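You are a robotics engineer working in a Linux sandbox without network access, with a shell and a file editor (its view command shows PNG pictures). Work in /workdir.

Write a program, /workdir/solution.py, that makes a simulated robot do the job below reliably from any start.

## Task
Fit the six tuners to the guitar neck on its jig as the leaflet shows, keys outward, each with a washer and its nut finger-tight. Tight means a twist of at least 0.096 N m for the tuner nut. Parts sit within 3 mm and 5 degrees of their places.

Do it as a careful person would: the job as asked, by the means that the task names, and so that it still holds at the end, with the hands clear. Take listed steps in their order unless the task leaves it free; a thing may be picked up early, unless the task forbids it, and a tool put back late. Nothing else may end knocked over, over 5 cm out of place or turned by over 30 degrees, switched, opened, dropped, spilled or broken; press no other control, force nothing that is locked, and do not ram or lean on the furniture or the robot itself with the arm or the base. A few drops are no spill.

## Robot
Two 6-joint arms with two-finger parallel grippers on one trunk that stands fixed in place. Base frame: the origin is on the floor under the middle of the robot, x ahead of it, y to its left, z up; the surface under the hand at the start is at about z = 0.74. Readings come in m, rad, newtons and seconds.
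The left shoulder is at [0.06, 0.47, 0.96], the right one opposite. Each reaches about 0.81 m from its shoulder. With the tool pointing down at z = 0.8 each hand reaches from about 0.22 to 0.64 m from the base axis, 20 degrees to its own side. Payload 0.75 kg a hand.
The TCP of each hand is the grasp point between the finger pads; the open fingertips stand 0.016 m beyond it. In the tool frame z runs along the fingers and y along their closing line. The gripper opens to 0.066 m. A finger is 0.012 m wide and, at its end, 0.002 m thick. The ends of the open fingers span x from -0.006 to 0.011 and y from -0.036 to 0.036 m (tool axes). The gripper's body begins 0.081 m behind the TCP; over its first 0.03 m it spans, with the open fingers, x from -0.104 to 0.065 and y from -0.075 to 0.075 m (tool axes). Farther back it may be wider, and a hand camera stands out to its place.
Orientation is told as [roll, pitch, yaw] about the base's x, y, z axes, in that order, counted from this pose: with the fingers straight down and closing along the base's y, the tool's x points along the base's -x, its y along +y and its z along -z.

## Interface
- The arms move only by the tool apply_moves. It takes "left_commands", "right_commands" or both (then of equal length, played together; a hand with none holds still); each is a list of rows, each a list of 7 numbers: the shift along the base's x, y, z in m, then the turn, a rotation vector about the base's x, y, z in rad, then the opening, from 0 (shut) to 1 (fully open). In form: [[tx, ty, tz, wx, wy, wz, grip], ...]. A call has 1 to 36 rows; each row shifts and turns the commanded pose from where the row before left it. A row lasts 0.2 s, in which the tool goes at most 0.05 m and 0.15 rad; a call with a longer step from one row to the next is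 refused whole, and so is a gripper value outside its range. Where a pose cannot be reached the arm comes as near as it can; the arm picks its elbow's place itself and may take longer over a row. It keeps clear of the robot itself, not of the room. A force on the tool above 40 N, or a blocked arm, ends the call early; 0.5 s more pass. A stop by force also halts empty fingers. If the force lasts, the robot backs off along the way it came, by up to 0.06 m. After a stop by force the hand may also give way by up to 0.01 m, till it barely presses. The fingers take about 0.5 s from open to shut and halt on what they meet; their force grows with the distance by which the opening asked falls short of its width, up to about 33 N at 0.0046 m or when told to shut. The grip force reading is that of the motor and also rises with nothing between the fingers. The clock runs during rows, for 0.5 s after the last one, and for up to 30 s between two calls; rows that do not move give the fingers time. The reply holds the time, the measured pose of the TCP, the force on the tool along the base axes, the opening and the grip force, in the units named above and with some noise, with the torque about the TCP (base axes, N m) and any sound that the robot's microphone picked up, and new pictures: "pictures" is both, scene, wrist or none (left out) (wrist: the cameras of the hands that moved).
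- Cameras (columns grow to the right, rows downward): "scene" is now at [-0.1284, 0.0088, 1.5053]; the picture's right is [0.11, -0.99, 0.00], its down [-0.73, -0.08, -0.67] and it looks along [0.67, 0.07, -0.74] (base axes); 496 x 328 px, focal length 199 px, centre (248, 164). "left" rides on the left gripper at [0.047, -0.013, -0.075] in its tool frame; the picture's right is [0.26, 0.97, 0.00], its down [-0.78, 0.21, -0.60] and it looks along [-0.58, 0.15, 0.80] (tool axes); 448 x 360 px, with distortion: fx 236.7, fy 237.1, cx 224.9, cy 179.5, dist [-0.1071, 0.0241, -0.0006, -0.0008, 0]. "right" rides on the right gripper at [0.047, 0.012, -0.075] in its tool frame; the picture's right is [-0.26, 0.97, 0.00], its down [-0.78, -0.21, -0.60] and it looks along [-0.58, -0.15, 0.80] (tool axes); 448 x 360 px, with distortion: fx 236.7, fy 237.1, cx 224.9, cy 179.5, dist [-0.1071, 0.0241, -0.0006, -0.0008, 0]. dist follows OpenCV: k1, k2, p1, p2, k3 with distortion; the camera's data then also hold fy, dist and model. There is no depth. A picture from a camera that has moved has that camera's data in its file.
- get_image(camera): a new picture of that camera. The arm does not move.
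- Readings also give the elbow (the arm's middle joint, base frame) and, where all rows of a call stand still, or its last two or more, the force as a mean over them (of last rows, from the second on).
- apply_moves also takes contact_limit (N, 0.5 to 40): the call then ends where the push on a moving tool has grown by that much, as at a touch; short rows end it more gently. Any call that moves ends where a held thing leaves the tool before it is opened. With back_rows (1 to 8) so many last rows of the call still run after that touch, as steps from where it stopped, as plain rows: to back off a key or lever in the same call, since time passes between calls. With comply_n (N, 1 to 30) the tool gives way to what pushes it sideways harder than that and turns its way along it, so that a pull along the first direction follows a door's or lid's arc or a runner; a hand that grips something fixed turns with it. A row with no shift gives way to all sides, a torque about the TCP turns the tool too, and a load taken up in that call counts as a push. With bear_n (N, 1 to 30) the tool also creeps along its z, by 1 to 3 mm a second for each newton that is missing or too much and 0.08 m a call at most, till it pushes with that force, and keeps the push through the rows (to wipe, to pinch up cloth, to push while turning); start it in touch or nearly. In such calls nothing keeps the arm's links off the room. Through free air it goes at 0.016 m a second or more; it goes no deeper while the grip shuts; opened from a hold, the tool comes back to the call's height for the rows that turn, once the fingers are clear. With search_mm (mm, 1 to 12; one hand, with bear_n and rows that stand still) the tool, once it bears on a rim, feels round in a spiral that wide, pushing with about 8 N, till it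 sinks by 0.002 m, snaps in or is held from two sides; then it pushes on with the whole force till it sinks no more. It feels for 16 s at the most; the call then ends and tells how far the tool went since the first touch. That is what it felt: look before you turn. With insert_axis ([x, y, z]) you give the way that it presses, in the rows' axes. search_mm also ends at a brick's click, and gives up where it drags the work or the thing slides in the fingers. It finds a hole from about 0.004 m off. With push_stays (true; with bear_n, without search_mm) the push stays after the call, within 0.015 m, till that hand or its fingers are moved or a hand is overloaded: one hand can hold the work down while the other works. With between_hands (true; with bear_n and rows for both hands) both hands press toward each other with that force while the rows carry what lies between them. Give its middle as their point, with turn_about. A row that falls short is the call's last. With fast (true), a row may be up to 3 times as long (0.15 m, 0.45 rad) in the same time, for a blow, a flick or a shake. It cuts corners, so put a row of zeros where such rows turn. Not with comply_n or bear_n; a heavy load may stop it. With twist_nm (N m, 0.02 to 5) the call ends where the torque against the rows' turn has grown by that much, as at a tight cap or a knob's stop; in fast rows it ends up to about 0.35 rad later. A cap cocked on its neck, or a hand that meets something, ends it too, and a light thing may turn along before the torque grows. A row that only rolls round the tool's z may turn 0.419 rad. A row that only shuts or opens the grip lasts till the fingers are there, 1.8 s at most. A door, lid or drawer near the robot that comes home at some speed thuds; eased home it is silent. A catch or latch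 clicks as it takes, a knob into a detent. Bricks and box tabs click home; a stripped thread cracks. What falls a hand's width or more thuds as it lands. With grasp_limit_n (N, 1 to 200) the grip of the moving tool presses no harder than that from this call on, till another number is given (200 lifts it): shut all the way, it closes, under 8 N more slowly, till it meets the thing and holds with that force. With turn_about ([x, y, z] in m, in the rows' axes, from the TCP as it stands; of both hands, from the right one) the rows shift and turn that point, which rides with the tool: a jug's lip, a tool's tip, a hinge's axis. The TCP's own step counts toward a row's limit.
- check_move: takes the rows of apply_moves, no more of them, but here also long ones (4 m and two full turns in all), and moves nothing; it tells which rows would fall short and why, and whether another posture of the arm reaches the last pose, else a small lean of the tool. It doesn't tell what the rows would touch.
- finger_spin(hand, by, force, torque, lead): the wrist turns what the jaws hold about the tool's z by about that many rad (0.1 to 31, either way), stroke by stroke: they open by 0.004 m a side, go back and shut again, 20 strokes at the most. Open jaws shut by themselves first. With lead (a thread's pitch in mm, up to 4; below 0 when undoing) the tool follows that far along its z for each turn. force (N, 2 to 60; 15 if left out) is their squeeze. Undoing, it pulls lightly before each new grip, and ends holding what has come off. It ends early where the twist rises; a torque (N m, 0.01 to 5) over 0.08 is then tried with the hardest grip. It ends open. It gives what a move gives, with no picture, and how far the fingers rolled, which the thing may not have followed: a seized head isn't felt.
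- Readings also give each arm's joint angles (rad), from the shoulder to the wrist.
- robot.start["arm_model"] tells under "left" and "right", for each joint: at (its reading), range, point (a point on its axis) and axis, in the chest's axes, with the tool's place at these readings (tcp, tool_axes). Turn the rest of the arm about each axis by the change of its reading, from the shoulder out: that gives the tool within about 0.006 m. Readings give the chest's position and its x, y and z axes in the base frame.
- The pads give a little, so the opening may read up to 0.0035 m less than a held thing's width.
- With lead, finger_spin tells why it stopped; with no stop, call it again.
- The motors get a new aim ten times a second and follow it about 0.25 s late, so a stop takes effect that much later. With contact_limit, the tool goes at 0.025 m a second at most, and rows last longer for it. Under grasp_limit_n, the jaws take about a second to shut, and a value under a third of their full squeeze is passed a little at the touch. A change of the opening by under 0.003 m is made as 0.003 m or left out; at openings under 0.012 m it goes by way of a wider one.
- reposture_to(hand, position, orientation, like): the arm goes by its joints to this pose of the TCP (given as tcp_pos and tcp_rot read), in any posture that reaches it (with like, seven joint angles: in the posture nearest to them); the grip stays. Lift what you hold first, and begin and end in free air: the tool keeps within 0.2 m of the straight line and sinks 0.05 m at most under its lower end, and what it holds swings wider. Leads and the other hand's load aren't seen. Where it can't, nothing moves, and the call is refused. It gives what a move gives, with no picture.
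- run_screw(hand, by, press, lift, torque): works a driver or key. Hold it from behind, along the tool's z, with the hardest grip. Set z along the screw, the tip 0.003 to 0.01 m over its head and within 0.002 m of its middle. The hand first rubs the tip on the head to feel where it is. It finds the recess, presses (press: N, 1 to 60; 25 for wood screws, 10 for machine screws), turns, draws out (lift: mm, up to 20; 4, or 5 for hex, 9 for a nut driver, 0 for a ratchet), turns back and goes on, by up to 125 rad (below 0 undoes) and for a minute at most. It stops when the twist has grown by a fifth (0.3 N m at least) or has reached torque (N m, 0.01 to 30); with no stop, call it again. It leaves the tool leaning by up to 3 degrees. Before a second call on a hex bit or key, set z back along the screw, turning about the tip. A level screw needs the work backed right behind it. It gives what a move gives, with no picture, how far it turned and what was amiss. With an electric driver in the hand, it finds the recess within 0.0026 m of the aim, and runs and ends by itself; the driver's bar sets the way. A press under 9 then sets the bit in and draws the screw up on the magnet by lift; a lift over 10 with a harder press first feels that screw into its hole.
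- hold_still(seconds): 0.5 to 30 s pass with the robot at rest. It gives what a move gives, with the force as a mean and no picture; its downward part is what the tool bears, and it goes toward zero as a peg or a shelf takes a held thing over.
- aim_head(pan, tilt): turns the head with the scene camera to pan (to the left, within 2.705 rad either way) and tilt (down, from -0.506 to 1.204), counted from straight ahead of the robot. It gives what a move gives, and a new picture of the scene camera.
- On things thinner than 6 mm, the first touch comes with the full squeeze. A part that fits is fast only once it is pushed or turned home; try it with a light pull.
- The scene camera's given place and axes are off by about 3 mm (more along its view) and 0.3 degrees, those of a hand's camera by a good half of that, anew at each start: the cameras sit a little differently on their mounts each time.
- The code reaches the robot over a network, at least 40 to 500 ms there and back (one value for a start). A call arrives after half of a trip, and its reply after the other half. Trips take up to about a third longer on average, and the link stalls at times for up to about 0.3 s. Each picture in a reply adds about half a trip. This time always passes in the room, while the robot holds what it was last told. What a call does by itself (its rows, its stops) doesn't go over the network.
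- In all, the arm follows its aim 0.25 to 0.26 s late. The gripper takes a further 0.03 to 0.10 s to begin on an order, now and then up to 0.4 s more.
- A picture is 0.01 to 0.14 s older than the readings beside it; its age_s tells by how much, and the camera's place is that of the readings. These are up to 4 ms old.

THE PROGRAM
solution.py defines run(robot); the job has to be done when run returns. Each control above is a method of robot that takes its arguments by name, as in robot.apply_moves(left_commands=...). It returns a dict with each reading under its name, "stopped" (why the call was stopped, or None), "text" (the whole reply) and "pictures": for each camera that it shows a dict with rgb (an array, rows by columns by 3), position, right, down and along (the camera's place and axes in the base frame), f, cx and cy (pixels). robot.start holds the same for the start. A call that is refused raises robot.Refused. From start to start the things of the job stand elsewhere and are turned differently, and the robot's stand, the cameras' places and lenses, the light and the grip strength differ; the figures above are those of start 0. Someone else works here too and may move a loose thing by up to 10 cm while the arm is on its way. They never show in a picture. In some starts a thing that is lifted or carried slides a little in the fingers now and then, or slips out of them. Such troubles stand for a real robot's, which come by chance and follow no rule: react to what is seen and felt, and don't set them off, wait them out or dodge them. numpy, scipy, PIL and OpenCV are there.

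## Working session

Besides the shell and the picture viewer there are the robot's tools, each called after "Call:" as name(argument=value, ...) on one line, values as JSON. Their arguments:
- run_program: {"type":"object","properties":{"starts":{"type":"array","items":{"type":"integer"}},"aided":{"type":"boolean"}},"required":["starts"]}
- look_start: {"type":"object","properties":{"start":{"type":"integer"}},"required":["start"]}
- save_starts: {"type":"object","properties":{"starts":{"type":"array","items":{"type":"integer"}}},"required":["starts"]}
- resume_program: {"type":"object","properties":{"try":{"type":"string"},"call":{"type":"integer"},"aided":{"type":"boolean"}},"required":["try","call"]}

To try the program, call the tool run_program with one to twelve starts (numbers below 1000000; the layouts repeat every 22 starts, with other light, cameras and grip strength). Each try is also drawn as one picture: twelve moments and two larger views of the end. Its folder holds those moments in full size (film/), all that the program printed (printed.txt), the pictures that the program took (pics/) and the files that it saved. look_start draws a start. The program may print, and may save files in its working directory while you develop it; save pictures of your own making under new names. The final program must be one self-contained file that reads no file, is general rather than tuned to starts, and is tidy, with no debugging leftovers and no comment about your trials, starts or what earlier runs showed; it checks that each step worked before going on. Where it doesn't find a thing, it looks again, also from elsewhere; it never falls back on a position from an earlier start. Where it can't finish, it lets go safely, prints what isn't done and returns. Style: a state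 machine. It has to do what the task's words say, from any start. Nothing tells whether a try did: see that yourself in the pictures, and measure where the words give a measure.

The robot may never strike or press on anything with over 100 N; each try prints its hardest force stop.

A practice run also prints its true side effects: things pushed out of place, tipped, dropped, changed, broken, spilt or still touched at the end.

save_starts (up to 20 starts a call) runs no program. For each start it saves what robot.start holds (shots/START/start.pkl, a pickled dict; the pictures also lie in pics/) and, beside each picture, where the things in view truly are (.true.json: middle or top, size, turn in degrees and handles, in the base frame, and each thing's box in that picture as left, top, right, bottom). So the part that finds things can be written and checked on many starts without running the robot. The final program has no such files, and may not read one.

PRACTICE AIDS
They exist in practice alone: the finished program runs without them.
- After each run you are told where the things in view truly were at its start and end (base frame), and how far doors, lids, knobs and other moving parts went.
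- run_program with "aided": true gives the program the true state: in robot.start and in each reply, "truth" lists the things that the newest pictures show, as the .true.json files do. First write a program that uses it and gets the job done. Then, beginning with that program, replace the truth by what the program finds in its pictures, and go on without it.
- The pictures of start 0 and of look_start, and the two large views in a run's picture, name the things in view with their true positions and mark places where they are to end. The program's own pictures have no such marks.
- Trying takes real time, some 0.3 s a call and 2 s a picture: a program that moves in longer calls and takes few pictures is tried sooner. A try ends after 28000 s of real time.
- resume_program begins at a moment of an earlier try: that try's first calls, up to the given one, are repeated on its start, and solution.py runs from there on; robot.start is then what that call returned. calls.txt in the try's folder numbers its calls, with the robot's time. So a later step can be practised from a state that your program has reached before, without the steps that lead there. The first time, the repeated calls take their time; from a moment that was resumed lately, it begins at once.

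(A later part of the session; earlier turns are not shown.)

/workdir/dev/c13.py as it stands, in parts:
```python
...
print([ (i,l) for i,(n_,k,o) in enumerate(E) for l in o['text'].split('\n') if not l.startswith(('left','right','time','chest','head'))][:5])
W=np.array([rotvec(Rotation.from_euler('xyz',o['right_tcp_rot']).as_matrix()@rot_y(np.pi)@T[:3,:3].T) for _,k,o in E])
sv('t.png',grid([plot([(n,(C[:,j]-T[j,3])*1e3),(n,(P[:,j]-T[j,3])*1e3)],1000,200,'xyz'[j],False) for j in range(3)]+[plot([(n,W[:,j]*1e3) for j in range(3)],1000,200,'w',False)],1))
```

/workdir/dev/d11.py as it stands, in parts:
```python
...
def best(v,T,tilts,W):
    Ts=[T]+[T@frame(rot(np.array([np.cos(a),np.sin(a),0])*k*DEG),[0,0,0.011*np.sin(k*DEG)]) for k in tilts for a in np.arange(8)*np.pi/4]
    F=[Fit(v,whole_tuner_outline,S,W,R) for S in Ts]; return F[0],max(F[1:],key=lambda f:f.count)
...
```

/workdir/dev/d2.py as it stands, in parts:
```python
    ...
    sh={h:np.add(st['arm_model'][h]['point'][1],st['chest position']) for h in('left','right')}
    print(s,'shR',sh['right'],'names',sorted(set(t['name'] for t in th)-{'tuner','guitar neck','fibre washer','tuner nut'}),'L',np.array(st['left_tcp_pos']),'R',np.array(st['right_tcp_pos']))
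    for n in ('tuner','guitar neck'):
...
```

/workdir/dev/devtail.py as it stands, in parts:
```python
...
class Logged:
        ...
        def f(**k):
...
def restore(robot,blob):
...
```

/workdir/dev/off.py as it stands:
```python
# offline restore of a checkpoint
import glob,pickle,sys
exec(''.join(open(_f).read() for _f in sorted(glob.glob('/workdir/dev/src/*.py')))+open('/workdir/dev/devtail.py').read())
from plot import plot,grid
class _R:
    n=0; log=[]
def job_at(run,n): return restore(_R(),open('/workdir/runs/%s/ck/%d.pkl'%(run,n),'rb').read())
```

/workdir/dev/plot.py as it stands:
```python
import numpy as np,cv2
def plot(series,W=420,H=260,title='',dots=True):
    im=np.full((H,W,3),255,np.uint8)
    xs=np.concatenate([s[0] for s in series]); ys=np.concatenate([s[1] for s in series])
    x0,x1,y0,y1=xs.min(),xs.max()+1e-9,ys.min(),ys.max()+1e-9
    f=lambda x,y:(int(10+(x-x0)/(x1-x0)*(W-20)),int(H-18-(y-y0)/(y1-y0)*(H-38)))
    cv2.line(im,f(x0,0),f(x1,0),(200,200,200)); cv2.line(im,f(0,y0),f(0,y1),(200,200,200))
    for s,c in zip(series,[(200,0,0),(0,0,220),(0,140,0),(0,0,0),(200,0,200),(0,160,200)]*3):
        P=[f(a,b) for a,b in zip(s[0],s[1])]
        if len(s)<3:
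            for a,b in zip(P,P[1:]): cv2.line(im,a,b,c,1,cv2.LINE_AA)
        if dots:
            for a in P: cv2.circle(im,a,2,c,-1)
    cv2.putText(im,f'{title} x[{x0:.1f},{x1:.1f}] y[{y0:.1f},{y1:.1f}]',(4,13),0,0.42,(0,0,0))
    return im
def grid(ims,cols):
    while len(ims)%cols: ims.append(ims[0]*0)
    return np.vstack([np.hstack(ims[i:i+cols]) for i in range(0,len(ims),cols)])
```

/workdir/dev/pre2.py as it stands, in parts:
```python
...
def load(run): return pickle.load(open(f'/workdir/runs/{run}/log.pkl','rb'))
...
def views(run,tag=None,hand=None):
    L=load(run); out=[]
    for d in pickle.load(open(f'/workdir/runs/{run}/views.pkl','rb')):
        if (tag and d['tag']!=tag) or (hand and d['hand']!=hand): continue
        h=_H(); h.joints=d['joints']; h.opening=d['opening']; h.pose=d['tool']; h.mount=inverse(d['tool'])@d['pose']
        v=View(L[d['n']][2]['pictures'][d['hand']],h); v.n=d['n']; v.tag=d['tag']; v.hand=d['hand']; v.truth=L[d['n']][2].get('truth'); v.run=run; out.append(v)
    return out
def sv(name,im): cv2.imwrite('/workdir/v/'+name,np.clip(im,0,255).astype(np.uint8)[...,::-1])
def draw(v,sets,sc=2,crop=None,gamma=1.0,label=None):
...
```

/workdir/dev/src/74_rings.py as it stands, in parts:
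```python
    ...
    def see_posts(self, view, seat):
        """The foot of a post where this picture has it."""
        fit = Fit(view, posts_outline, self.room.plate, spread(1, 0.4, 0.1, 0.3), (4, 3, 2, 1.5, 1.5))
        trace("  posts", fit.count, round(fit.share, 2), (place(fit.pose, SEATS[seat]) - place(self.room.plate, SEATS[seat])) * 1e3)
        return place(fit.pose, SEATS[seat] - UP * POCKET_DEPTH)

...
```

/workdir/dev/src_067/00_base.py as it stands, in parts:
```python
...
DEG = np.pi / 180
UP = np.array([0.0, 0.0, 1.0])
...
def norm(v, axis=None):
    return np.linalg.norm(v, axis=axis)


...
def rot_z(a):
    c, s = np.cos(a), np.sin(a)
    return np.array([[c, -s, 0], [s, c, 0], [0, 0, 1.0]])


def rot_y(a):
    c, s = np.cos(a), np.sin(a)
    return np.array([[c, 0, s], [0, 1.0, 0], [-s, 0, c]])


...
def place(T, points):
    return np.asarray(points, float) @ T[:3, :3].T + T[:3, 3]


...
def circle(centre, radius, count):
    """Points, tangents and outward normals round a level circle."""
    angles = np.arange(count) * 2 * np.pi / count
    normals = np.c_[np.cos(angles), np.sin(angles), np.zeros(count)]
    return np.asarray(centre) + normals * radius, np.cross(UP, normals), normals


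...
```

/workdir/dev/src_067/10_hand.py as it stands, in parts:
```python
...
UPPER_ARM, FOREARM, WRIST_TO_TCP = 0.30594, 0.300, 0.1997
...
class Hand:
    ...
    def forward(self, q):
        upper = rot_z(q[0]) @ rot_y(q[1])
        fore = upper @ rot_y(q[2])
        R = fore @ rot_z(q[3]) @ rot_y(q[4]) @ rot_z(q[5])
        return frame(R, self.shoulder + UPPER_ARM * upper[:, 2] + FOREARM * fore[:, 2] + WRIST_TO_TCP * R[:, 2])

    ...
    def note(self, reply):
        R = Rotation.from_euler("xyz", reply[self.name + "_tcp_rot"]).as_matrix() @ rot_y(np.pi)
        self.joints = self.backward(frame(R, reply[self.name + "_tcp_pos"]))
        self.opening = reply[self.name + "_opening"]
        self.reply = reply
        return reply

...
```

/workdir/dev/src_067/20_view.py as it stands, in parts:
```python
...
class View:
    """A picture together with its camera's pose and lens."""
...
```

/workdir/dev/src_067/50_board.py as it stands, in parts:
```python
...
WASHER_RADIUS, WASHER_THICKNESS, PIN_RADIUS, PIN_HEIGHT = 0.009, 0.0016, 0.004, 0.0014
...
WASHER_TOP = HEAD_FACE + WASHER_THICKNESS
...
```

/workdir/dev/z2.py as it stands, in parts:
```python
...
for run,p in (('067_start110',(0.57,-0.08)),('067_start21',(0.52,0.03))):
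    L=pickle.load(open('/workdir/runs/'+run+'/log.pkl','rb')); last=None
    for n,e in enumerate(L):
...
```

```bash
cd /workdir/dev; sed -n 1,270p src/10_hand.py
```

```text
# ---------------------------------------------------------------- arms

UPPER_ARM, FOREARM, WRIST_TO_TCP = 0.30594, 0.300, 0.1997
CREEP = 0.07
STIFFNESS = np.array([43, 265, 227, 10.4, 37.1, 10.4])
STAND_FRONT, STAND_TOP = 0.167, 0.824
LEAFLET_SIZE, LEAFLET_SLOPE = (0.21, 0.265), 0.45
CLEAR_LEVEL = TABLE + 0.075


class Hand:
    """One arm: its kinematics, its calibration and moves that allow for joint friction.

    `joints` are the angles as the motors read them; poses are true ones, with the calibration
    applied. `slack` is how far each joint's aim is ahead of the joint.
    """

    def __init__(self, robot, name):
        self.robot, self.name = robot, name
        start = robot.start
        self.shoulder = np.add(start["arm_model"][name]["point"][1], start["chest position"])
        self.offsets, self.shift, self.tip = np.zeros(6), np.zeros(3), np.zeros(3)
        self.slack = np.zeros(6)
        self.grip = 1.0
        self.leaflet = None
        self.note(start)
        self.given_mount = inverse(self.forward(self.joints)) @ camera_pose(start["pictures"][name])
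        self.mount = self.given_mount

    def forward(self, q):
        upper = rot_z(q[0]) @ rot_y(q[1])
        fore = upper @ rot_y(q[2])
        R = fore @ rot_z(q[3]) @ rot_y(q[4]) @ rot_z(q[5])
        return frame(R, self.shoulder + UPPER_ARM * upper[:, 2] + FOREARM * fore[:, 2] + WRIST_TO_TCP * R[:, 2])

    def backward(self, T):
        """The joint angles for a pose, or for each of a stack of poses."""
        x, y, z = np.moveaxis(T[..., :3, 3] - WRIST_TO_TCP * T[..., :3, 2] - self.shoulder, -1, 0)
        elbow = np.arccos(np.clip((x * x + y * y + z * z - UPPER_ARM ** 2 - FOREARM ** 2) / (2 * UPPER_ARM * FOREARM), -1, 1))
        waist = np.arctan2(y, x)
        lift = np.arctan2(np.hypot(x, y), z) - np.arctan2(FOREARM * np.sin(elbow), UPPER_ARM + FOREARM * np.cos(elbow))
        fore = Rotation.from_euler("ZY", np.stack([waist, lift + elbow], -1).reshape(-1, 2)).inv().as_matrix()
        M = fore.reshape(T[..., :3, :3].shape) @ T[..., :3, :3]
        return np.stack([waist, lift, elbow, np.arctan2(M[..., 1, 2], M[..., 0, 2]), np.arccos(np.clip(M[..., 2, 2], -1, 1)),
                         np.arctan2(M[..., 2, 1], -M[..., 2, 0])], -1)

    def jacobian(self, q):
        upper = rot_z(q[0]) @ rot_y(q[1])
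        fore = upper @ rot_y(q[2])
        T = self.forward(q)
        elbow = self.shoulder + UPPER_ARM * upper[:, 2]
        wrist = elbow + FOREARM * fore[:, 2]
        axes = np.array([UP, upper[:, 1], upper[:, 1], fore[:, 2], (fore @ rot_z(q[3]))[:, 1], T[:3, 2]])
        arms = T[:3, 3] - np.array([self.shoulder, self.shoulder, elbow, wrist, wrist, wrist])
        return np.vstack([np.cross(axes, arms).T, axes.T])

    def pose_at(self, q):
        return moved(self.forward(q + self.offsets), self.shift) @ flat(self.tip)

    def joints_for(self, T):
        return self.backward(moved(T @ flat(-self.tip), -self.shift)) - self.offsets

    @property
    def pose(self):
        return self.pose_at(self.joints)

    def margin(self, T):
        """How far (roughly in rad) a pose, or each of a stack, lies inside the arm's range."""
        waist, lift, elbow, twist, bend, roll = np.moveaxis(self.joints_for(T), -1, 0)
        span = UPPER_ARM * np.sin(lift) + FOREARM * np.sin(lift + elbow)
        return np.min([elbow - 0.42, (1.4 - lift) * 2, (span - 0.2) * 8, 2.95 - np.abs(roll), 1.9 - np.abs(twist),
                       bend - 0.24, 2.05 - bend, 1.0 - waist * np.sign(self.shoulder[1])], axis=0)

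    def friction(self, q):
        return np.array([6.3, 6.0 + 9.5 * np.sin(max(q[1], 0)), 8.3, 2.2, 2.2, 5.2]) * 0.001

    def aim_for(self, q, slack):
        """The commanded pose that holds the joints at q against gravity."""
        span = UPPER_ARM * np.sin(q[1]) + FOREARM * np.sin(q[1] + q[2])
        return self.forward(q + slack + [0, -0.045 * span, 0, 0, 0, 0])

    def note(self, reply):
        R = Rotation.from_euler("xyz", reply[self.name + "_tcp_rot"]).as_matrix() @ rot_y(np.pi)
        self.joints = self.backward(frame(R, reply[self.name + "_tcp_pos"]))
        self.opening = reply[self.name + "_opening"]
        self.reply = reply
        return reply

    def send(self, rows, **options):
        rows = np.array(rows, float)
        rows[:, :6] = np.diff(np.round(np.cumsum(rows[:, :6], 0), 4), axis=0, prepend=0)
        for first in range(0, len(rows), 36):
            chunk = rows[first:first + 36].tolist()
            reply = self.note(self.robot.apply_moves(**{self.name + "_commands": chunk}, **options))
            if reply["stopped"]:
                self.slack = np.zeros(6)
                if "left the tool" in reply["stopped"]:
                    raise Lost("a part slipped out of the fingers")
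                if "torque grew" not in reply["stopped"]:
                    raise Trouble("the hand met something")
                break
        return reply

    def rows_through(self, poses, pace=1.0, since=None):
        """Rows that take the tool through the poses, with each joint's friction taken up ahead.

        While something holds the tool back, the rows must go on from the pose last asked for, `since`.
        """
        q, rows = self.joints if since is None else self.joints_for(since), []
        aim = self.aim_for(q, self.slack)
        for T in poses:
            target = self.joints_for(T)
            limit = self.friction(target) * 0.9
            self.slack = np.clip(self.slack + 6 * (target - q), -limit, limit)
            new = self.aim_for(target, self.slack)
            shift, turn = new[:3, 3] - aim[:3, 3], rotvec(new[:3, :3] @ aim[:3, :3].T)
            parts = int(max(norm(shift) / (0.045 * pace), norm(turn) / (0.145 * pace))) + 1
            rows += [[*shift / parts, *turn / parts, self.grip]] * parts
            q, aim = target, new
        return rows

    def follow(self, poses, pace=1.0, since=None, **options):
        return self.send(self.rows_through(poses, pace, since), **options)

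    def go(self, goal, step=0.02, **options):
        """Go to the goal in a straight line."""
        return self.follow(between(self.pose, goal, step) or [goal], **options)

    def allows(self, T):
        """Whether the robot would let the tool go from here to the pose."""
        aim, new = self.aim_for(self.joints, self.slack), self.aim_for(self.joints_for(T), 0)
        row = [*(new - aim)[:3, 3], *rotvec(new[:3, :3] @ aim[:3, :3].T), self.grip]
        return "short" not in self.robot.check_move(**{self.name + "_commands": [np.round(row, 4).tolist()]})["text"]

    def swing(self, start, goal):
        """Poses from start to goal: the wrist goes straight and the hand's joints turn evenly."""
        a, b = self.joints_for(start), self.joints_for(goal)
        wrists = [T[:3, 3] - WRIST_TO_TCP * T[:3, 2] for T in (start, goal)]
        count = int(max(norm(goal[:3, 3] - start[:3, 3]) / 0.035, (norm((b - a)[3:]) + abs(b[0] - a[0])) / 0.125)) + 1
        poses = []
        for k in np.arange(1, count + 1) / count:
            T = self.pose_at(a + (b - a) * k)
            T[:3, 3] = wrists[0] + (wrists[1] - wrists[0]) * k + WRIST_TO_TCP * T[:3, 2]
            T[2, 3] = start[2, 3] + (goal[2, 3] - start[2, 3]) * k
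            poses.append(T)
        return poses

    def keep_off(self, T, height):
        """The pose lifted over the height and over the robot's stand, and drawn back from the leaflet."""
        T = raised(T, max(height - OPEN_HAND.lowest(T), 0))
        if self.leaflet is not None:
            x, y, z = place(inverse(self.leaflet) @ T, OPEN_HAND.corners).T
            depth = (x - LEAFLET_SLOPE * z + 0.02)[(np.abs(y) < LEAFLET_SIZE[0] + 0.03) & (z < LEAFLET_SIZE[1] + 0.03)]
            T = moved(T, -self.leaflet[:3, 0] * depth.max(initial=0))
        x, _, z = place(T, OPEN_HAND.corners).T
        return raised(T, (STAND_TOP + 0.02 - z[x < STAND_FRONT + 0.02]).max(initial=0))

    def travel(self, goal, height=CLEAR_LEVEL, **options):
        """Rise until the gripper is over the height, cross over and come down on the goal."""
        here = self.pose
        top, over = self.keep_off(here, height), self.keep_off(goal, height)
        poses = between(here, top) + [self.keep_off(T, height) for T in self.swing(top, over)] + between(over, goal, 0.012)
        return self.follow(poses, **options)

    def point_jacobian(self, held):
        J = self.jacobian(self.joints)
        return J[:3] + np.cross(J[3:].T, self.pose[:3, :3] @ held).T

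    def give(self, held):
        """The matrix that turns a force on the tool-frame point into how far the soft joints let it yield."""
        J = self.point_jacobian(held)
        return J / STIFFNESS @ J.T

    def nudge(self, shift, held=(0, 0, 0), **options):
        """One small straight step, sized so that the tool-frame point `held` moves by `shift` in spite of friction."""
        q, to_point = self.joints, self.point_jacobian(held)
        to_joints, limit = np.linalg.inv(self.jacobian(q))[:, :3], self.friction(q) * 0.92

        def motion(step):
            lead = self.slack + to_joints @ step
            return lead - np.clip(lead, -limit, limit) * (1 - CREEP)

        step = np.array(shift, float)
        for _ in range(80):
            step += 0.6 * (shift - to_point @ motion(step))
        step = np.round(step * min(1, 0.03 / max(norm(step), 1e-9)), 4)
        lead, expected = self.slack + to_joints @ step, motion(step)
        reply = self.send([[*step, 0, 0, 0, self.grip]], **options)
        if not reply["stopped"]:
            self.slack = np.clip(lead - 0.65 * expected - 0.35 * (self.joints - q), -limit, limit)
        return reply

    def lead(self, shift, held, way):
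        """Aim so far beyond the tool-frame point, on top of what friction takes when it goes its way."""
        q, to_joints = self.joints, np.linalg.inv(self.jacobian(self.joints))[:, :3]
        friction = self.friction(q) * 0.92 * np.clip(to_joints @ way * 10, -1, 1)
        step = np.round(shift + self.point_jacobian(held) @ (friction - self.slack), 4)
        parts = int(norm(step) / 0.012) + 1
        self.send([[*step / parts, 0, 0, 0, self.grip]] * parts)
        self.slack = self.slack + to_joints @ step - (self.joints - q)

    def press(self, force, held, way):
        """Going its way, the tool-frame point is to push on what it meets with about this force."""
        self.lead(self.give(held) @ force, held, way)

    def touch_down(self, goal, held, beyond):
        """Sink over the goal until the tool-frame point will go no lower, or is so far beyond it; gives the height left."""
        stalls = 0
        for _ in range(25):
            error = self.error(goal, held)
            if stalls >= (2 if error[2] > -0.0025 else 4) or error[2] > beyond:
                break
            self.lead(np.r_[0.6 * error[:2], -0.003 - 0.002 * stalls], held, -UP)
            stalls = stalls + 1 if self.error(goal, held)[2] - error[2] < MM else 0
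        trace("    down", _, -self.error(goal, held) * 1e3, stalls)
        return -self.error(goal, held)[2]

    def ease(self):
        """Stop pushing."""
        self.lead(np.zeros(3), PAD, np.zeros(3))

    def error(self, goal, held):
        return place(goal, held) - place(self.pose, held)

    def settle(self, goal, held=(0, 0, 0), across=0.4 * MM, height=0.8 * MM, angle=0.7 * DEG, tries=14):
        """Bring the tool-frame point `held` to where the goal pose has it."""
        for _ in range(3):
            if angle_between(goal, self.pose) > angle:
                self.go(goal)
        for _ in range(tries):
            e = self.error(goal, held)
            if norm(e[:2]) < across and abs(e[2]) < height:
                return True
            if abs(e[2]) < height / 2:
                e[2] = 0
            self.nudge(e * 0.9, held)
        return False

    def kneel(self, goal, gap):
        """Rest the fingertips lightly on the surface that lies about so far under the goal, allowing for their skid."""
        aim = goal
        for _ in range(5):
            self.settle(aim, PAD, across=0.7 * MM, height=1.5 * MM, angle=np.pi, tries=8)
            self.touch_down(raised(aim, -gap), PAD, 0.005)
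            self.press(-UP * 0.4, PAD, -UP)
            error = self.error(raised(goal, -gap), PAD)
            if (np.abs(error @ rot_z(heading(goal))) < [1.5 * MM, 2.5 * MM, 2.5 * MM]).all():
                break
            aim = moved(goal, np.clip((aim - goal)[:3, 3] + 0.6 * error, -0.004, 0.004) * [1, 1, 0])

    def straddle(self, goal, width):
        """Settle with the jaws narrowed round a part. Moving them shakes the joints, so the place is checked after that."""
        for k in range(8):
            self.settle(goal, PAD, across=0.5 * MM, height=0.7 * MM, angle=1.5 * DEG if k == 0 else np.pi, tries=8)
            self.set_opening(width + (0.0045, 0.008)[k % 2])
            if (np.abs(self.error(goal, PAD) @ rot_z(heading(goal))) < [1.8 * MM, 0.6 * MM, 1.5 * MM]).all():
                break

    def set_opening(self, width, **options):
        self.grip = float(np.clip(width / FULL_OPENING, 0, 1))
        return self.send([[0, 0, 0, 0, 0, 0, self.grip]], **options)

    def look(self):
        """A picture from the hand camera, with the camera's calibrated pose."""
        picture = self.robot.get_image(camera=self.name)["pictures"][self.name]
        self.joints = self.backward(camera_pose(picture) @ inverse(self.given_mount))
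        return View(picture, self)
```

```bash
cd /workdir/dev; cat > z5.py <<'E'
exec(open('pre2.py').read())
exec(open('devtail.py').read())
trace=lambda *a:None
import os
class _R: n=0; log=[]
def job_before(run,n):
    k=max(int(f[:-4]) for f in os.listdir(f'/workdir/runs/{run}/ck') if int(f[:-4])<n)
    return restore(_R(),open(f'/workdir/runs/{run}/ck/{k}.pkl','rb').read())[0]
S=[]
for run in sorted(glob.glob('/workdir/runs/067_start*')):
  run=os.path.basename(run)
  for v in views(run,'check_washer'):
    job=job_before(run,v.n); room=job.room
    foot=job.see_posts(v,job.seat)
    t=[t for t in v.truth or [] if t['name']=='fibre washer' and norm(t['centre'][:2]-foot[:2])<0.01]
    if not t: continue
    v.truth=None
    S.append(dict(v=v.__dict__,foot=foot,tilt=t[0]['tilt'],run=run,plate=room.plate,seat=job.seat,washers=list(room.washers)))
pickle.dump(S,open('/tmp/washers.pkl','wb'))
ims=[]
for s in [s for s in S if s['tilt']>10]+[s for s in S if s['tilt']<10][::10]:
    v=View.__new__(View); v.__dict__=s['v']
    ims.append(draw(v,[circle(s['foot']+UP*WASHER_TOP,WASHER_RADIUS,16)[0]],4,crop=(s['foot']+UP*0.032,30),label=f"{s['run'][-3:]} {v.n} t{s['tilt']}",gamma=0.8))
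ims=(ims+[0*ims[0]]*6)[:24]
sv('a.png',np.vstack([np.hstack(ims[k:k+6]) for k in range(0,24,6)]))
print(len(S))
E
time python3 z5.py
```

```text
81
real	0m7.682s
user	0m5.731s
sys	0m1.543s
```

View /workdir/v/a.png

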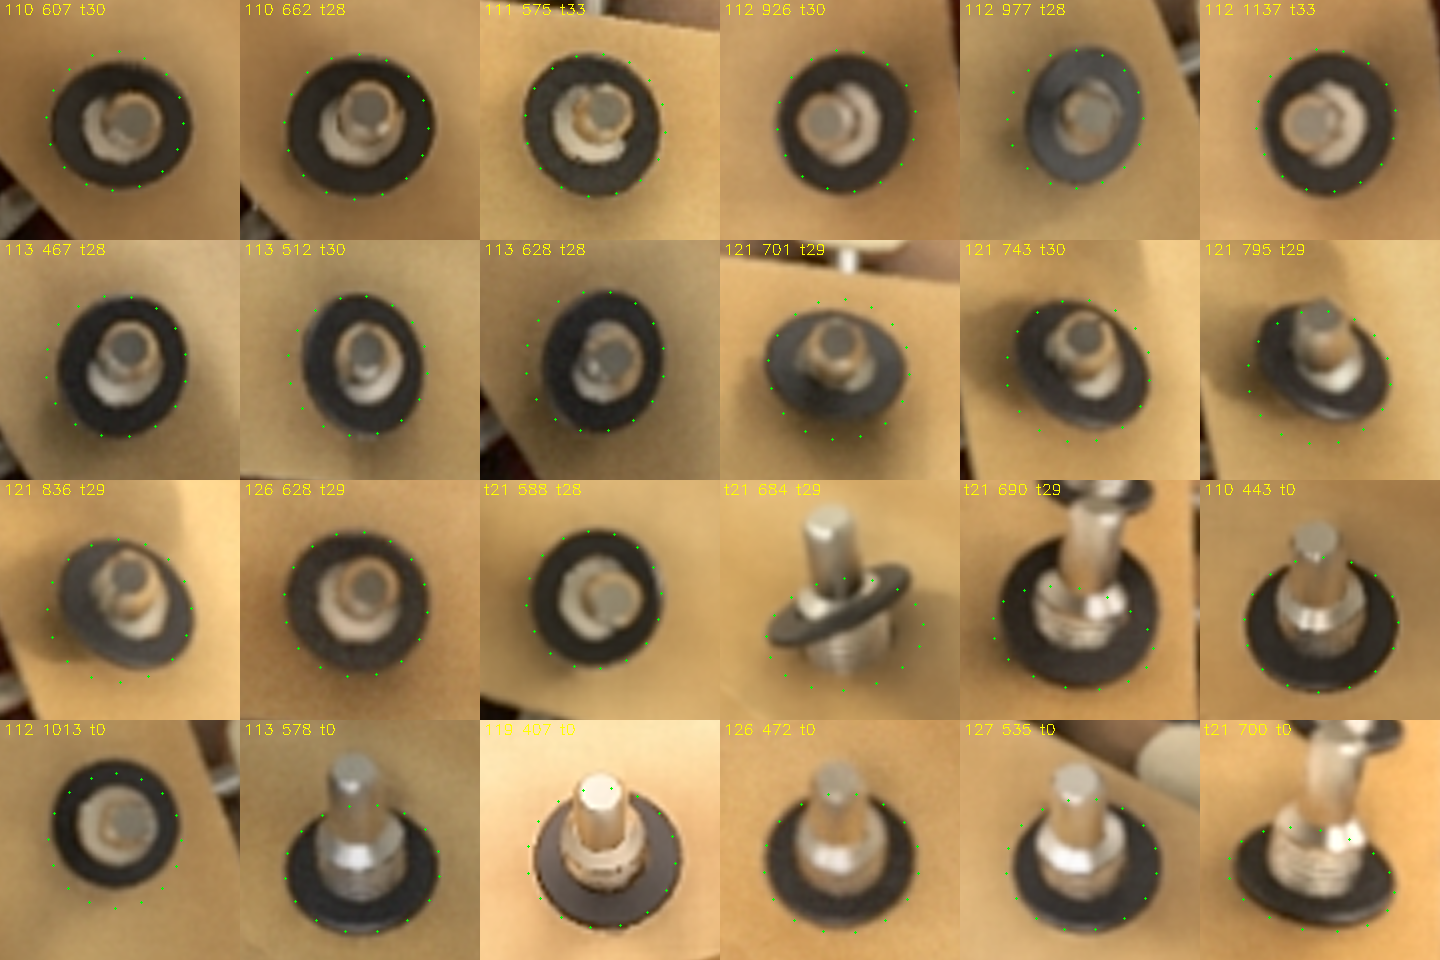

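```bash
cd /workdir/dev; grep -n "\[296\]\|\[335\]" ../runs/067_start121/out.txt | cut -c1-420 | head -4; sed -n 140,152p ../runs/067_start121/out.txt | cut -c1-150; sed -n 179,200p ../runs/067_start121/out.txt | cut -c1-170; python3 lg.py 067_start121 290 298 left "guitar neck" | cut -c1-170; python3 lg.py 067_start121 329 337 left "guitar neck" | cut -c1-170; cat src/72_neck.py
```

```text
153:   [296] apply_moves stopped: stopped in row 2 (left hand): the force on the tool passed its limit at 40 N (the readings are from after the stop) (hand on the o
155:== recover [296]
156:== set_cargo_down [296]
157:== set_neck_down [296]
sits 114 0.86 [-0.44  0.13 -0.04] 1.09 [-0.25  0.5  -0.  ] 1.09
sits 105 0.77 [ 0.18  0.29 -0.02] 0.79 [-2.03 -9.24 -0.  ] 0.8
sits 116 0.87 [-0.48 -0.05 -0.12] 0.93 [-0.5   0.25 -0.  ] 0.93
sits 111 0.81 [ 0.38  0.21 -0.06] 0.26 [-8.52 -8.23 -0.  ] 0.87
== find_neck [279]
relocate 0.84 [-0.09  0.    0.64] 0.02465704792667516
== pick_neck [281]
neck grip [0] [252.54 109.47 764.  ]
  neck 0.85 [-179.09  -99.64  -22.73] [ 0.    0.16 -7.71] vs guess [-0.11  0.27  0.27] op 59.9 [0.6, -1.9, 3.7]
  neck 0.86 [-178.77  -99.84  -22.53] [ 0.17  0.19 -7.77] vs guess [0.21 0.07 0.47] op 47.2 [-6.6, 7.4, 3.0]
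== carry_neck [290]
  neck 0.78 [-178.98  -99.22  -16.06] [ 0.2   0.06 -7.89] vs guess [-0.42  0.06 -0.06] op 47.2 [1.8, -4.4, -11.4]
plate 0.7153558052434457 [-0.22  0.63 -0.09] [-0.04  0.02 -0.13]
== align_neck [331]
  neck 0.41 [  3.72 -12.39  85.95] [-4.21 -1.22 -1.84] vs guess [  1.26  -0.33 -25.82] op 46.6 [-9.5, 6.2, -5.6]
!! TROUBLE Trouble the headstock is out of sight 332
== recover [332]
== set_cargo_down [332]
== set_neck_down [332]
   [335] apply_moves stopped: stopped in row 4 (left hand): the arm was blocked (hand on the other arm); the commanded pose is now the measured one
!! TROUBLE Trouble the hand met something 335
== recover [335]
== next_step [337]
== find_neck [337]
relocate 0.97 [2.79 3.13 6.82] 0.0021696853091570075
== check_tuners [340]
sits 68 0.99 [-0.7  -0.54 -0.17] -0.47 [ -1.78 -10.74   0.  ] 1.31
sits 113 0.84 [-0.58 -0.42 -0.14] 0.98 [-0.5  -0.25 -0.  ] 0.98
sits 85 0.67 [ 0.09  0.15 -0.01] 1.04 [-0.25  0.   -0.  ] 1.04
sits 107 0.83 [-0.53 -0.06 -0.09] 1.14 [-0.25  0.75 -0.  ] 1.14
sits 82 0.62 [ 0.06 -0.04 -0.01] 0.79 [-7.5  -0.98 -0.  ] 0.93
sits 115 0.86 [ 0.02  0.44 -0.04] 0.87 [ 0.  1. -0.] 0.87
sits 15 0.11 [ 0.1  -0.54  0.01] 0.0 [ 3.72 -9.26  0.  ] 0.65
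sits 11 0.08 [-0.41 -0.05 -0.01] -0.4 [-4.26 -2.24 -0.  ] 0.45
== take_tuner_out [346]
290 get_image
291 3 1.6 -3.2 21.2 | p 248.5 112.8 775.3 r -3.5 0.4 -93.5 op 47.2 F 2 -4 -11 | 245 95 761 t0 y-98.0
292 get_image
293 apply_moves  | p 248.7 112.5 775.9 r -3.5 0.3 -93.5 op 47.2 F 2 -5 -12 | 246 95 762 t0 y-98.0
294 get_image
295 13 -3.6 1.9 85.0 | p 241.5 126.7 831.3 r -6.4 4.2 -93.4 op 47.2 F 7 -13 -35 | 240 111 813 t11 y-97.0
296 12 149.6 89.4 22.2 | p 244.9 128.1 832.0 r -6.6 3.9 -93.8 op 47.2 F 0 1 -2 | 244 112 814 t11 y-98.0
297 5 -3.8 2.4 29.8 | p 239.4 134.5 850.4 r -4.7 1.5 -93.2 op 47.2 F 4 -7 -9 | 239 118 832 t15 y-96.0
298 2 7.3 -25.5 6.9 | p 243.3 110.5 862.9 r -3.9 -0.2 -94.5 op 47.0 F -7 12 -4 | 242 94 843 t17 y-97.0
329 get_image
330 13 -1.6 0.4 86.9 | p 242.4 128.6 834.0 r -5.4 2.9 -93.1 op 46.6 F 6 -8 -34 | 241 112 817 t12 y-97.0
331 12 151.3 89.5 18.3 | p 396.0 200.0 885.3 r -1.1 -5.5 -86.6 op 46.6 F -10 6 -6 | 397 183 872 t5 y-89.0
332 get_image
333 4 -2.9 -3.4 -26.0 | p 395.4 198.7 860.5 r -3.0 -1.7 -86.7 op 46.6 F -9 8 -5 | 396 182 846 t8 y-89.0
334 12 -148.3 -86.4 1.6 | p 289.0 143.7 856.0 r -3.2 0.7 -86.1 op 46.6 F 11 20 -8 | 290 126 840 t9 y-89.0
335 12 -40.3 -27.6 -82.5 | p 287.5 138.7 843.0 r -3.4 -0.1 -86.2 op 46.6 F 4 -5 -5 | 288 121 828 t8 y-89.0
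336 1 0.0 0.0 0.0 | p 287.2 138.9 843.0 r -3.5 -0.1 -86.2 op 58.7 F 2 -4 -3 |
337 4 0.3 -2.1 45.8 | p 287.0 140.0 885.3 r -3.4 -0.2 -86.3 op 58.7 F -0 1 -5 |
    # ------------------------------------------------------------ the neck onto the posts

    def find_neck(self):
        """See where the neck lies. The tuners are looked over first, unless it has to be lifted off the jig for that."""
        room = self.room
        self.sight_loose_neck()
        if apart(room.neck, room.plate) < 0.004 and angle_between(room.neck, room.plate) < 4 * DEG:
            room.tuners_checked, self.goal = True, raised(room.plate, NECK_SEAT)
            return self.check_neck
        return self.check_tuners if lies_on_table(room.neck) and not room.tuners_checked else self.pick_neck

    def track_neck(self, guess, reach=0.02):
        """The neck's pose as the right hand's camera sees it."""
        view = self.right.look()
        fit = best_fit(view, head_outline, [raised(guess, k * 0.004) for k in range(-6, 3)], spread(2, 3, 1.5, 1))
        if fit.share < 0.6:
            fit = max(fit, locate_neck(view, guess, reach, 9), key=lambda fit: fit.count)
        trace("  neck", round(fit.share, 2), (fit.pose[:3, 3] - self.room.plate[:3, 3] - UP * NECK_SEAT) * 1e3, rotvec(fit.pose[:3, :3] @ self.room.plate[:3, :3].T) / DEG, "vs guess", (fit.pose[:3, 3] - guess[:3, 3]) * 1e3, "op %.1f" % (self.left.opening * 1e3), self.left.reply["left_ft_force"])
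        if fit.share < 0.45:
            raise Trouble("the headstock is out of sight")
        return fit.pose

    def pick_neck(self):
        """The left hand takes the neck where it balances, while the right hand's camera watches the headstock."""
        room = self.room
        self.hand = hand = self.left
        self.goal = raised(room.plate, NECK_SEAT)
        hand.grip = NECK_OPENING / FULL_OPENING
        grips = [G for G in NECK_GRIPS
                 if hand.margin(np.array([raised(T, h) @ G for T in (room.neck, self.goal) for h in (0, NECK_LIFT)])).min() > 0.02]
        if not grips:
            raise Trouble("the neck is out of reach")
        hand.travel(raised(room.neck @ grips[0], 0.08))
        self.grip = next((G for G in grips if hand.allows(moved(room.neck @ G, [-0.003, 0, 0]))), grips[-1])
        trace("neck grip", [k for k, G in enumerate(NECK_GRIPS) if G is self.grip], (room.neck @ self.grip)[:3, 3] * 1e3)
        hand.travel(raised(room.neck @ self.grip, 0.035))
        neck = self.track_neck(room.neck)
        if apart(neck, room.neck) > 0.004 or angle_between(neck, room.neck) > 4 * DEG:
            return self.find_neck
        hand.settle(raised(room.neck @ self.grip, 0.028), across=1.5 * MM, height=3 * MM, angle=1.5 * DEG)
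        hand.go(room.neck @ self.grip, 0.008)
        hand.settle(room.neck @ self.grip, across=1.2 * MM, height=1.2 * MM, angle=1.5 * DEG, tries=6)
        hand.set_opening(0, grasp_limit_n=FULL_GRIP)
        if not 0.04 < hand.opening < 0.054:
            self.let_go(hand, NECK_OPENING, 0.06)
            return self.find_neck
        self.hold("neck", self.track_neck(room.neck), 0.03)
        return self.carry_neck

    def follow_neck(self):
        """See anew how the neck lies in the hand; gives its pose."""
        hand = self.left
        self.check_grip()
        neck = self.track_neck(hand.pose @ self.held)
        self.held = inverse(hand.pose) @ neck
        return neck

    def carry_neck(self):
        room, hand = self.room, self.left
        hand.go(raised(hand.pose, 0.012 if lies_on_table(room.neck) else 0.03), 0.004)
        room.neck = self.follow_neck()
        if not room.tuners_checked:
            return self.set_neck_down
        view = self.look_at(self.goal[:3, 3] + UP * 0.04, 0.2, [self.right], alone=False)
        plate = Fit(view, plate_outline, room.plate, spread(1, 1, 0.2, 0.2), (4, 3, 2, 1.5))
        trace("plate", plate.share, (plate.pose[:3, 3] - room.plate[:3, 3]) * 1e3, rotvec(plate.pose[:3, :3]) / DEG)
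        self.goal = raised(plate.pose, NECK_SEAT)
        self.move_neck_over(self.goal)
        return self.align_neck

    def move_neck_over(self, goal):
        """The neck may pitch between the fingers, so it is carried well over the posts."""
        hand, height = self.left, self.goal[2, 3] + NECK_LIFT
        hand.go(level(hand.pose @ self.held, height) @ inverse(self.held), 0.007)
        hand.go(level(goal, height) @ inverse(self.held), 0.015)

    def align_neck(self):
        """Bring the holes over the posts, and down to just over the bushes."""
        hand, neck = self.left, self.follow_neck()
        for _ in range(12):
            twist = np.abs(rotvec(neck[:3, :3] @ self.goal[:3, :3].T))
            if (twist < np.array([0.6, 1.2, 0.3]) * DEG).all():
                break
            if neck[2, 3] < self.goal[2, 3] + 0.035:
                hand.go(raised(hand.pose, 0.015), 0.005)
            hand.go(raised(self.goal, 0.043) @ inverse(self.held), 0.01)
            neck = self.follow_neck()
        for height, across in ((0.037, 0.8), (0.031, 1.0), (0.026, 0.35)):
            hand.settle(raised(self.goal, height) @ inverse(self.held), self.held[:3, 3], across * MM, 1.2 * MM, np.pi, 16)
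            self.follow_neck()
        return self.lower_neck

    def lower_neck(self):
        """Feel the holes onto the bushes and let the neck down."""
        hand, held = self.left, self.held
        for k in range(14):
            miss = self.goal[:3, 3] - (hand.pose @ self.held)[:3, 3]
            lag = hand.error(self.goal @ inverse(held), held[:3, 3])[2] - miss[2]
            trace("lag %.1f" % (lag * 1e3))
            if -miss[2] < 0.019 or lag > 0.007:
                break
            stuck = lag > 0.0015
            dither = 0.7 * MM * stuck * np.array([np.cos(2.4 * k), np.sin(2.4 * k)])
            hand.nudge(np.r_[0.8 * miss[:2] + dither, -(0.6 if stuck else 1.5) * MM], held[:3, 3])
            self.follow_neck()
        if (hand.pose @ self.held)[2, 3] - self.goal[2, 3] > 0.019:
            hand.go(raised(hand.pose, 0.022), 0.005)
            return self.align_neck if self.visits["align_neck"] % 3 else self.set_neck_down
        hand.go(raised(hand.pose, (self.goal @ inverse(held))[2, 3] - 0.002 - hand.pose[2, 3]), 0.002)
        self.let_go(hand, NECK_OPENING + 0.002, 0.06)
        return self.check_neck

    def set_neck_down(self):
        """Put a neck that won't go on back on the table, so that the tuners can be looked over."""
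        room, hand = self.room, self.left
        self.move_neck_over(room.neck_place)
        hand.go(raised(room.neck_place, 0.014) @ inverse(self.held), 0.008)
        hand.touch_down(room.neck_place @ self.grip, PAD, 0.002)
        room.neck, room.tuners_checked = room.neck_place, False
        self.let_go(hand, NECK_OPENING + 0.002, 0.06)
        return self.next_step

    def check_neck(self):
        room = self.room
        room.neck = self.track_neck(raised(self.goal, 0.016))
        trace(truths(self.robot, "guitar neck"), [(t['tilt'], t['foot_top_z']) for t in truths(self.robot, 'tuner')])
        if apart(room.neck, self.goal) > 0.004 or room.neck[2, 3] > self.goal[2, 3] + 0.003:
            return self.pick_neck
        room.neck, room.neck_on = raised(room.plate, NECK_SEAT), True
        return self.next_step
```

```bash
cd /workdir/dev; grep "\[296\]" ../runs/067_start121/out.txt | cut -c150-420 | head -2; cat > z6.py <<'E'
exec(open('off.py').read())
import os
np.set_printoptions(precision=3,suppress=True,linewidth=200)
BALLS=np.array([[0,0,z,r] for z,r in ((-0.2,0.04),(-0.16,0.04),(-0.12,0.04),(-0.08,0.04),(-0.04,0.035),(0,0.03))]+[[0,y,-0.09,0.03] for y in(-0.055,0.055)]+[[x,0,z,0.035] for x,z in((-0.075,-0.12),(0.04,-0.09))])
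def balls(hand,q):
    T=hand.forward(q); elbow=hand.shoulder+UPPER_ARM*(rot_z(q[0])@rot_y(q[1]))[:,2]; wrist=T[:3,3]-WRIST_TO_TCP*T[:3,2]
    return np.vstack([np.c_[place(T,BALLS[:,:3]),BALLS[:,3]],np.c_[np.linspace(elbow,wrist,8),np.full(8,0.04)]])
def gap(a,b):
    D=norm(a[:,None,:3]-b[None,:,:3],2)-a[:,None,3]-b[None,:,3]
    return D.min(),np.unravel_index(D.argmin(),D.shape)
for run in sorted(glob.glob('/workdir/runs/06[07]_start*')):
    L=pickle.load(open(run+'/log.pkl','rb')); k=min(int(f[:-4]) for f in os.listdir(run+'/ck') if int(f[:-4])>0)
    job,_=job_at(os.path.basename(run),k); best=(9,)
    for n,e in enumerate(L):
        r=e[2]
        if 'left_tcp_pos' not in r or 'right_tcp_pos' not in r: continue
        if norm(np.subtract(r['left_tcp_pos'],r['right_tcp_pos']))>0.45: continue
        job.left.note(r); job.right.note(r)
        g=gap(balls(job.left,job.left.joints),balls(job.right,job.right.joints))
        if g[0]<best[0]: best=(round(g[0],3),n,g[1],np.array(r['left_tcp_pos']),np.array(r['right_tcp_pos']),np.array(r['right_tcp_rot'])/DEG)
        if '121' in run and 293<n<299: print(n,g)
    print(run[-12:],int(run.split('start')[1])%22,*best[:2],[int(x) for x in best[2]] if len(best)>2 else '',*best[3:])
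E
python3 z6.py 2>&1 | tail -32
```

```text
nd on the o

060_start100 12 0.07 0 [6, 7] [0.343 0.081 0.993] [ 0.322 -0.146  1.052] [-0.917  0.802  0.172]
060_start104 16 0.172 0 [6, 7] [0.347 0.057 0.959] [ 0.381 -0.266  1.049] [-0.573  1.031  0.229]
/060_start66 0 0.061 452 [8, 6] [0.547 0.161 0.858] [ 0.543 -0.108  0.917] [ -0.516  35.18  153.037]
/060_start79 13 0.061 515 [8, 6] [0.375 0.288 0.8  ] [0.373 0.03  0.87 ] [  5.615  39.477 176.987]
/060_start81 15 0.104 365 [8, 5] [0.364 0.395 0.764] [0.333 0.151 0.87 ] [  -1.604   37.873 -145.359]
/060_start85 19 0.087 306 [8, 6] [0.441 0.258 0.858] [0.456 0.004 0.926] [  -2.12    38.216 -170.398]
/060_start89 1 0.018 308 [8, 8] [0.344 0.157 0.858] [ 0.493 -0.051  0.921] [  2.12   37.815 156.876]
/060_start90 2 0.102 464 [8, 5] [0.282 0.331 0.764] [0.288 0.09  0.873] [  -3.61    38.503 -135.676]
/060_start91 3 0.067 621 [8, 6] [0.494 0.209 0.858] [ 0.498 -0.057  0.926] [ -0.688  35.581 165.298]
/060_start93 5 0.096 451 [8, 5] [0.295 0.213 0.766] [ 0.29  -0.022  0.868] [ -3.782  37.987 -62.796]
/060_start94 6 0.121 652 [8, 6] [0.39  0.353 0.857] [0.415 0.097 0.934] [  -4.125   35.409 -148.339]
/060_start98 10 0.108 0 [6, 7] [0.38  0.172 0.988] [ 0.34  -0.094  1.04 ] [-0.802  0.802  0.401]
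067_start110 0 0.098 330 [8, 6] [0.545 0.163 0.857] [ 0.543 -0.109  0.928] [ -1.203  35.294 153.094]
067_start111 1 0.014 383 [8, 8] [0.341 0.155 0.858] [ 0.497 -0.05   0.931] [  1.49   38.102 156.704]
067_start112 2 0.065 841 [8, 6] [0.28  0.335 0.8  ] [0.271 0.078 0.869] [ -2.979  35.294 164.496]
067_start113 3 0.059 279 [8, 6] [0.494 0.21  0.858] [ 0.495 -0.058  0.926] [ -0.401  35.409 153.381]
067_start117 7 0.08 288 [8, 5] [0.249 0.34  0.763] [0.268 0.115 0.872] [  2.005  39.419 -45.206]
067_start119 9 0.03 275 [8, 8] [0.441 0.156 0.858] [ 0.43  -0.088  0.933] [ -6.99   39.018 115.107]
295 (-0.01728285975238996, (8, 8))
296 (-0.016579639493600987, (8, 8))
297 (-0.013729780362928996, (8, 8))
298 (-0.021979167749333894, (8, 8))
067_start121 11 -0.022 298 [8, 8] [0.243 0.111 0.863] [ 0.4   -0.054  0.938] [  0.688  38.732 143.812]
067_start123 13 0.139 0 [6, 7] [0.34  0.096 1.038] [ 0.359 -0.214  1.057] [-0.802  0.917  0.229]
067_start126 16 0.063 401 [8, 6] [0.491 0.201 0.859] [ 0.5   -0.061  0.929] [ -1.604  34.664 162.72 ]
067_start127 17 0.094 292 [8, 5] [0.257 0.32  0.765] [0.263 0.083 0.864] [ -0.229  36.784 -70.932]
/067_start20 20 0.056 447 [8, 6] [0.302 0.291 0.794] [0.279 0.035 0.866] [  0.401  37.93  158.308]
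/067_start21 21 0.096 439 [8, 6] [0.34  0.366 0.8  ] [0.301 0.125 0.875] [  -1.031   40.164 -165.699]
```

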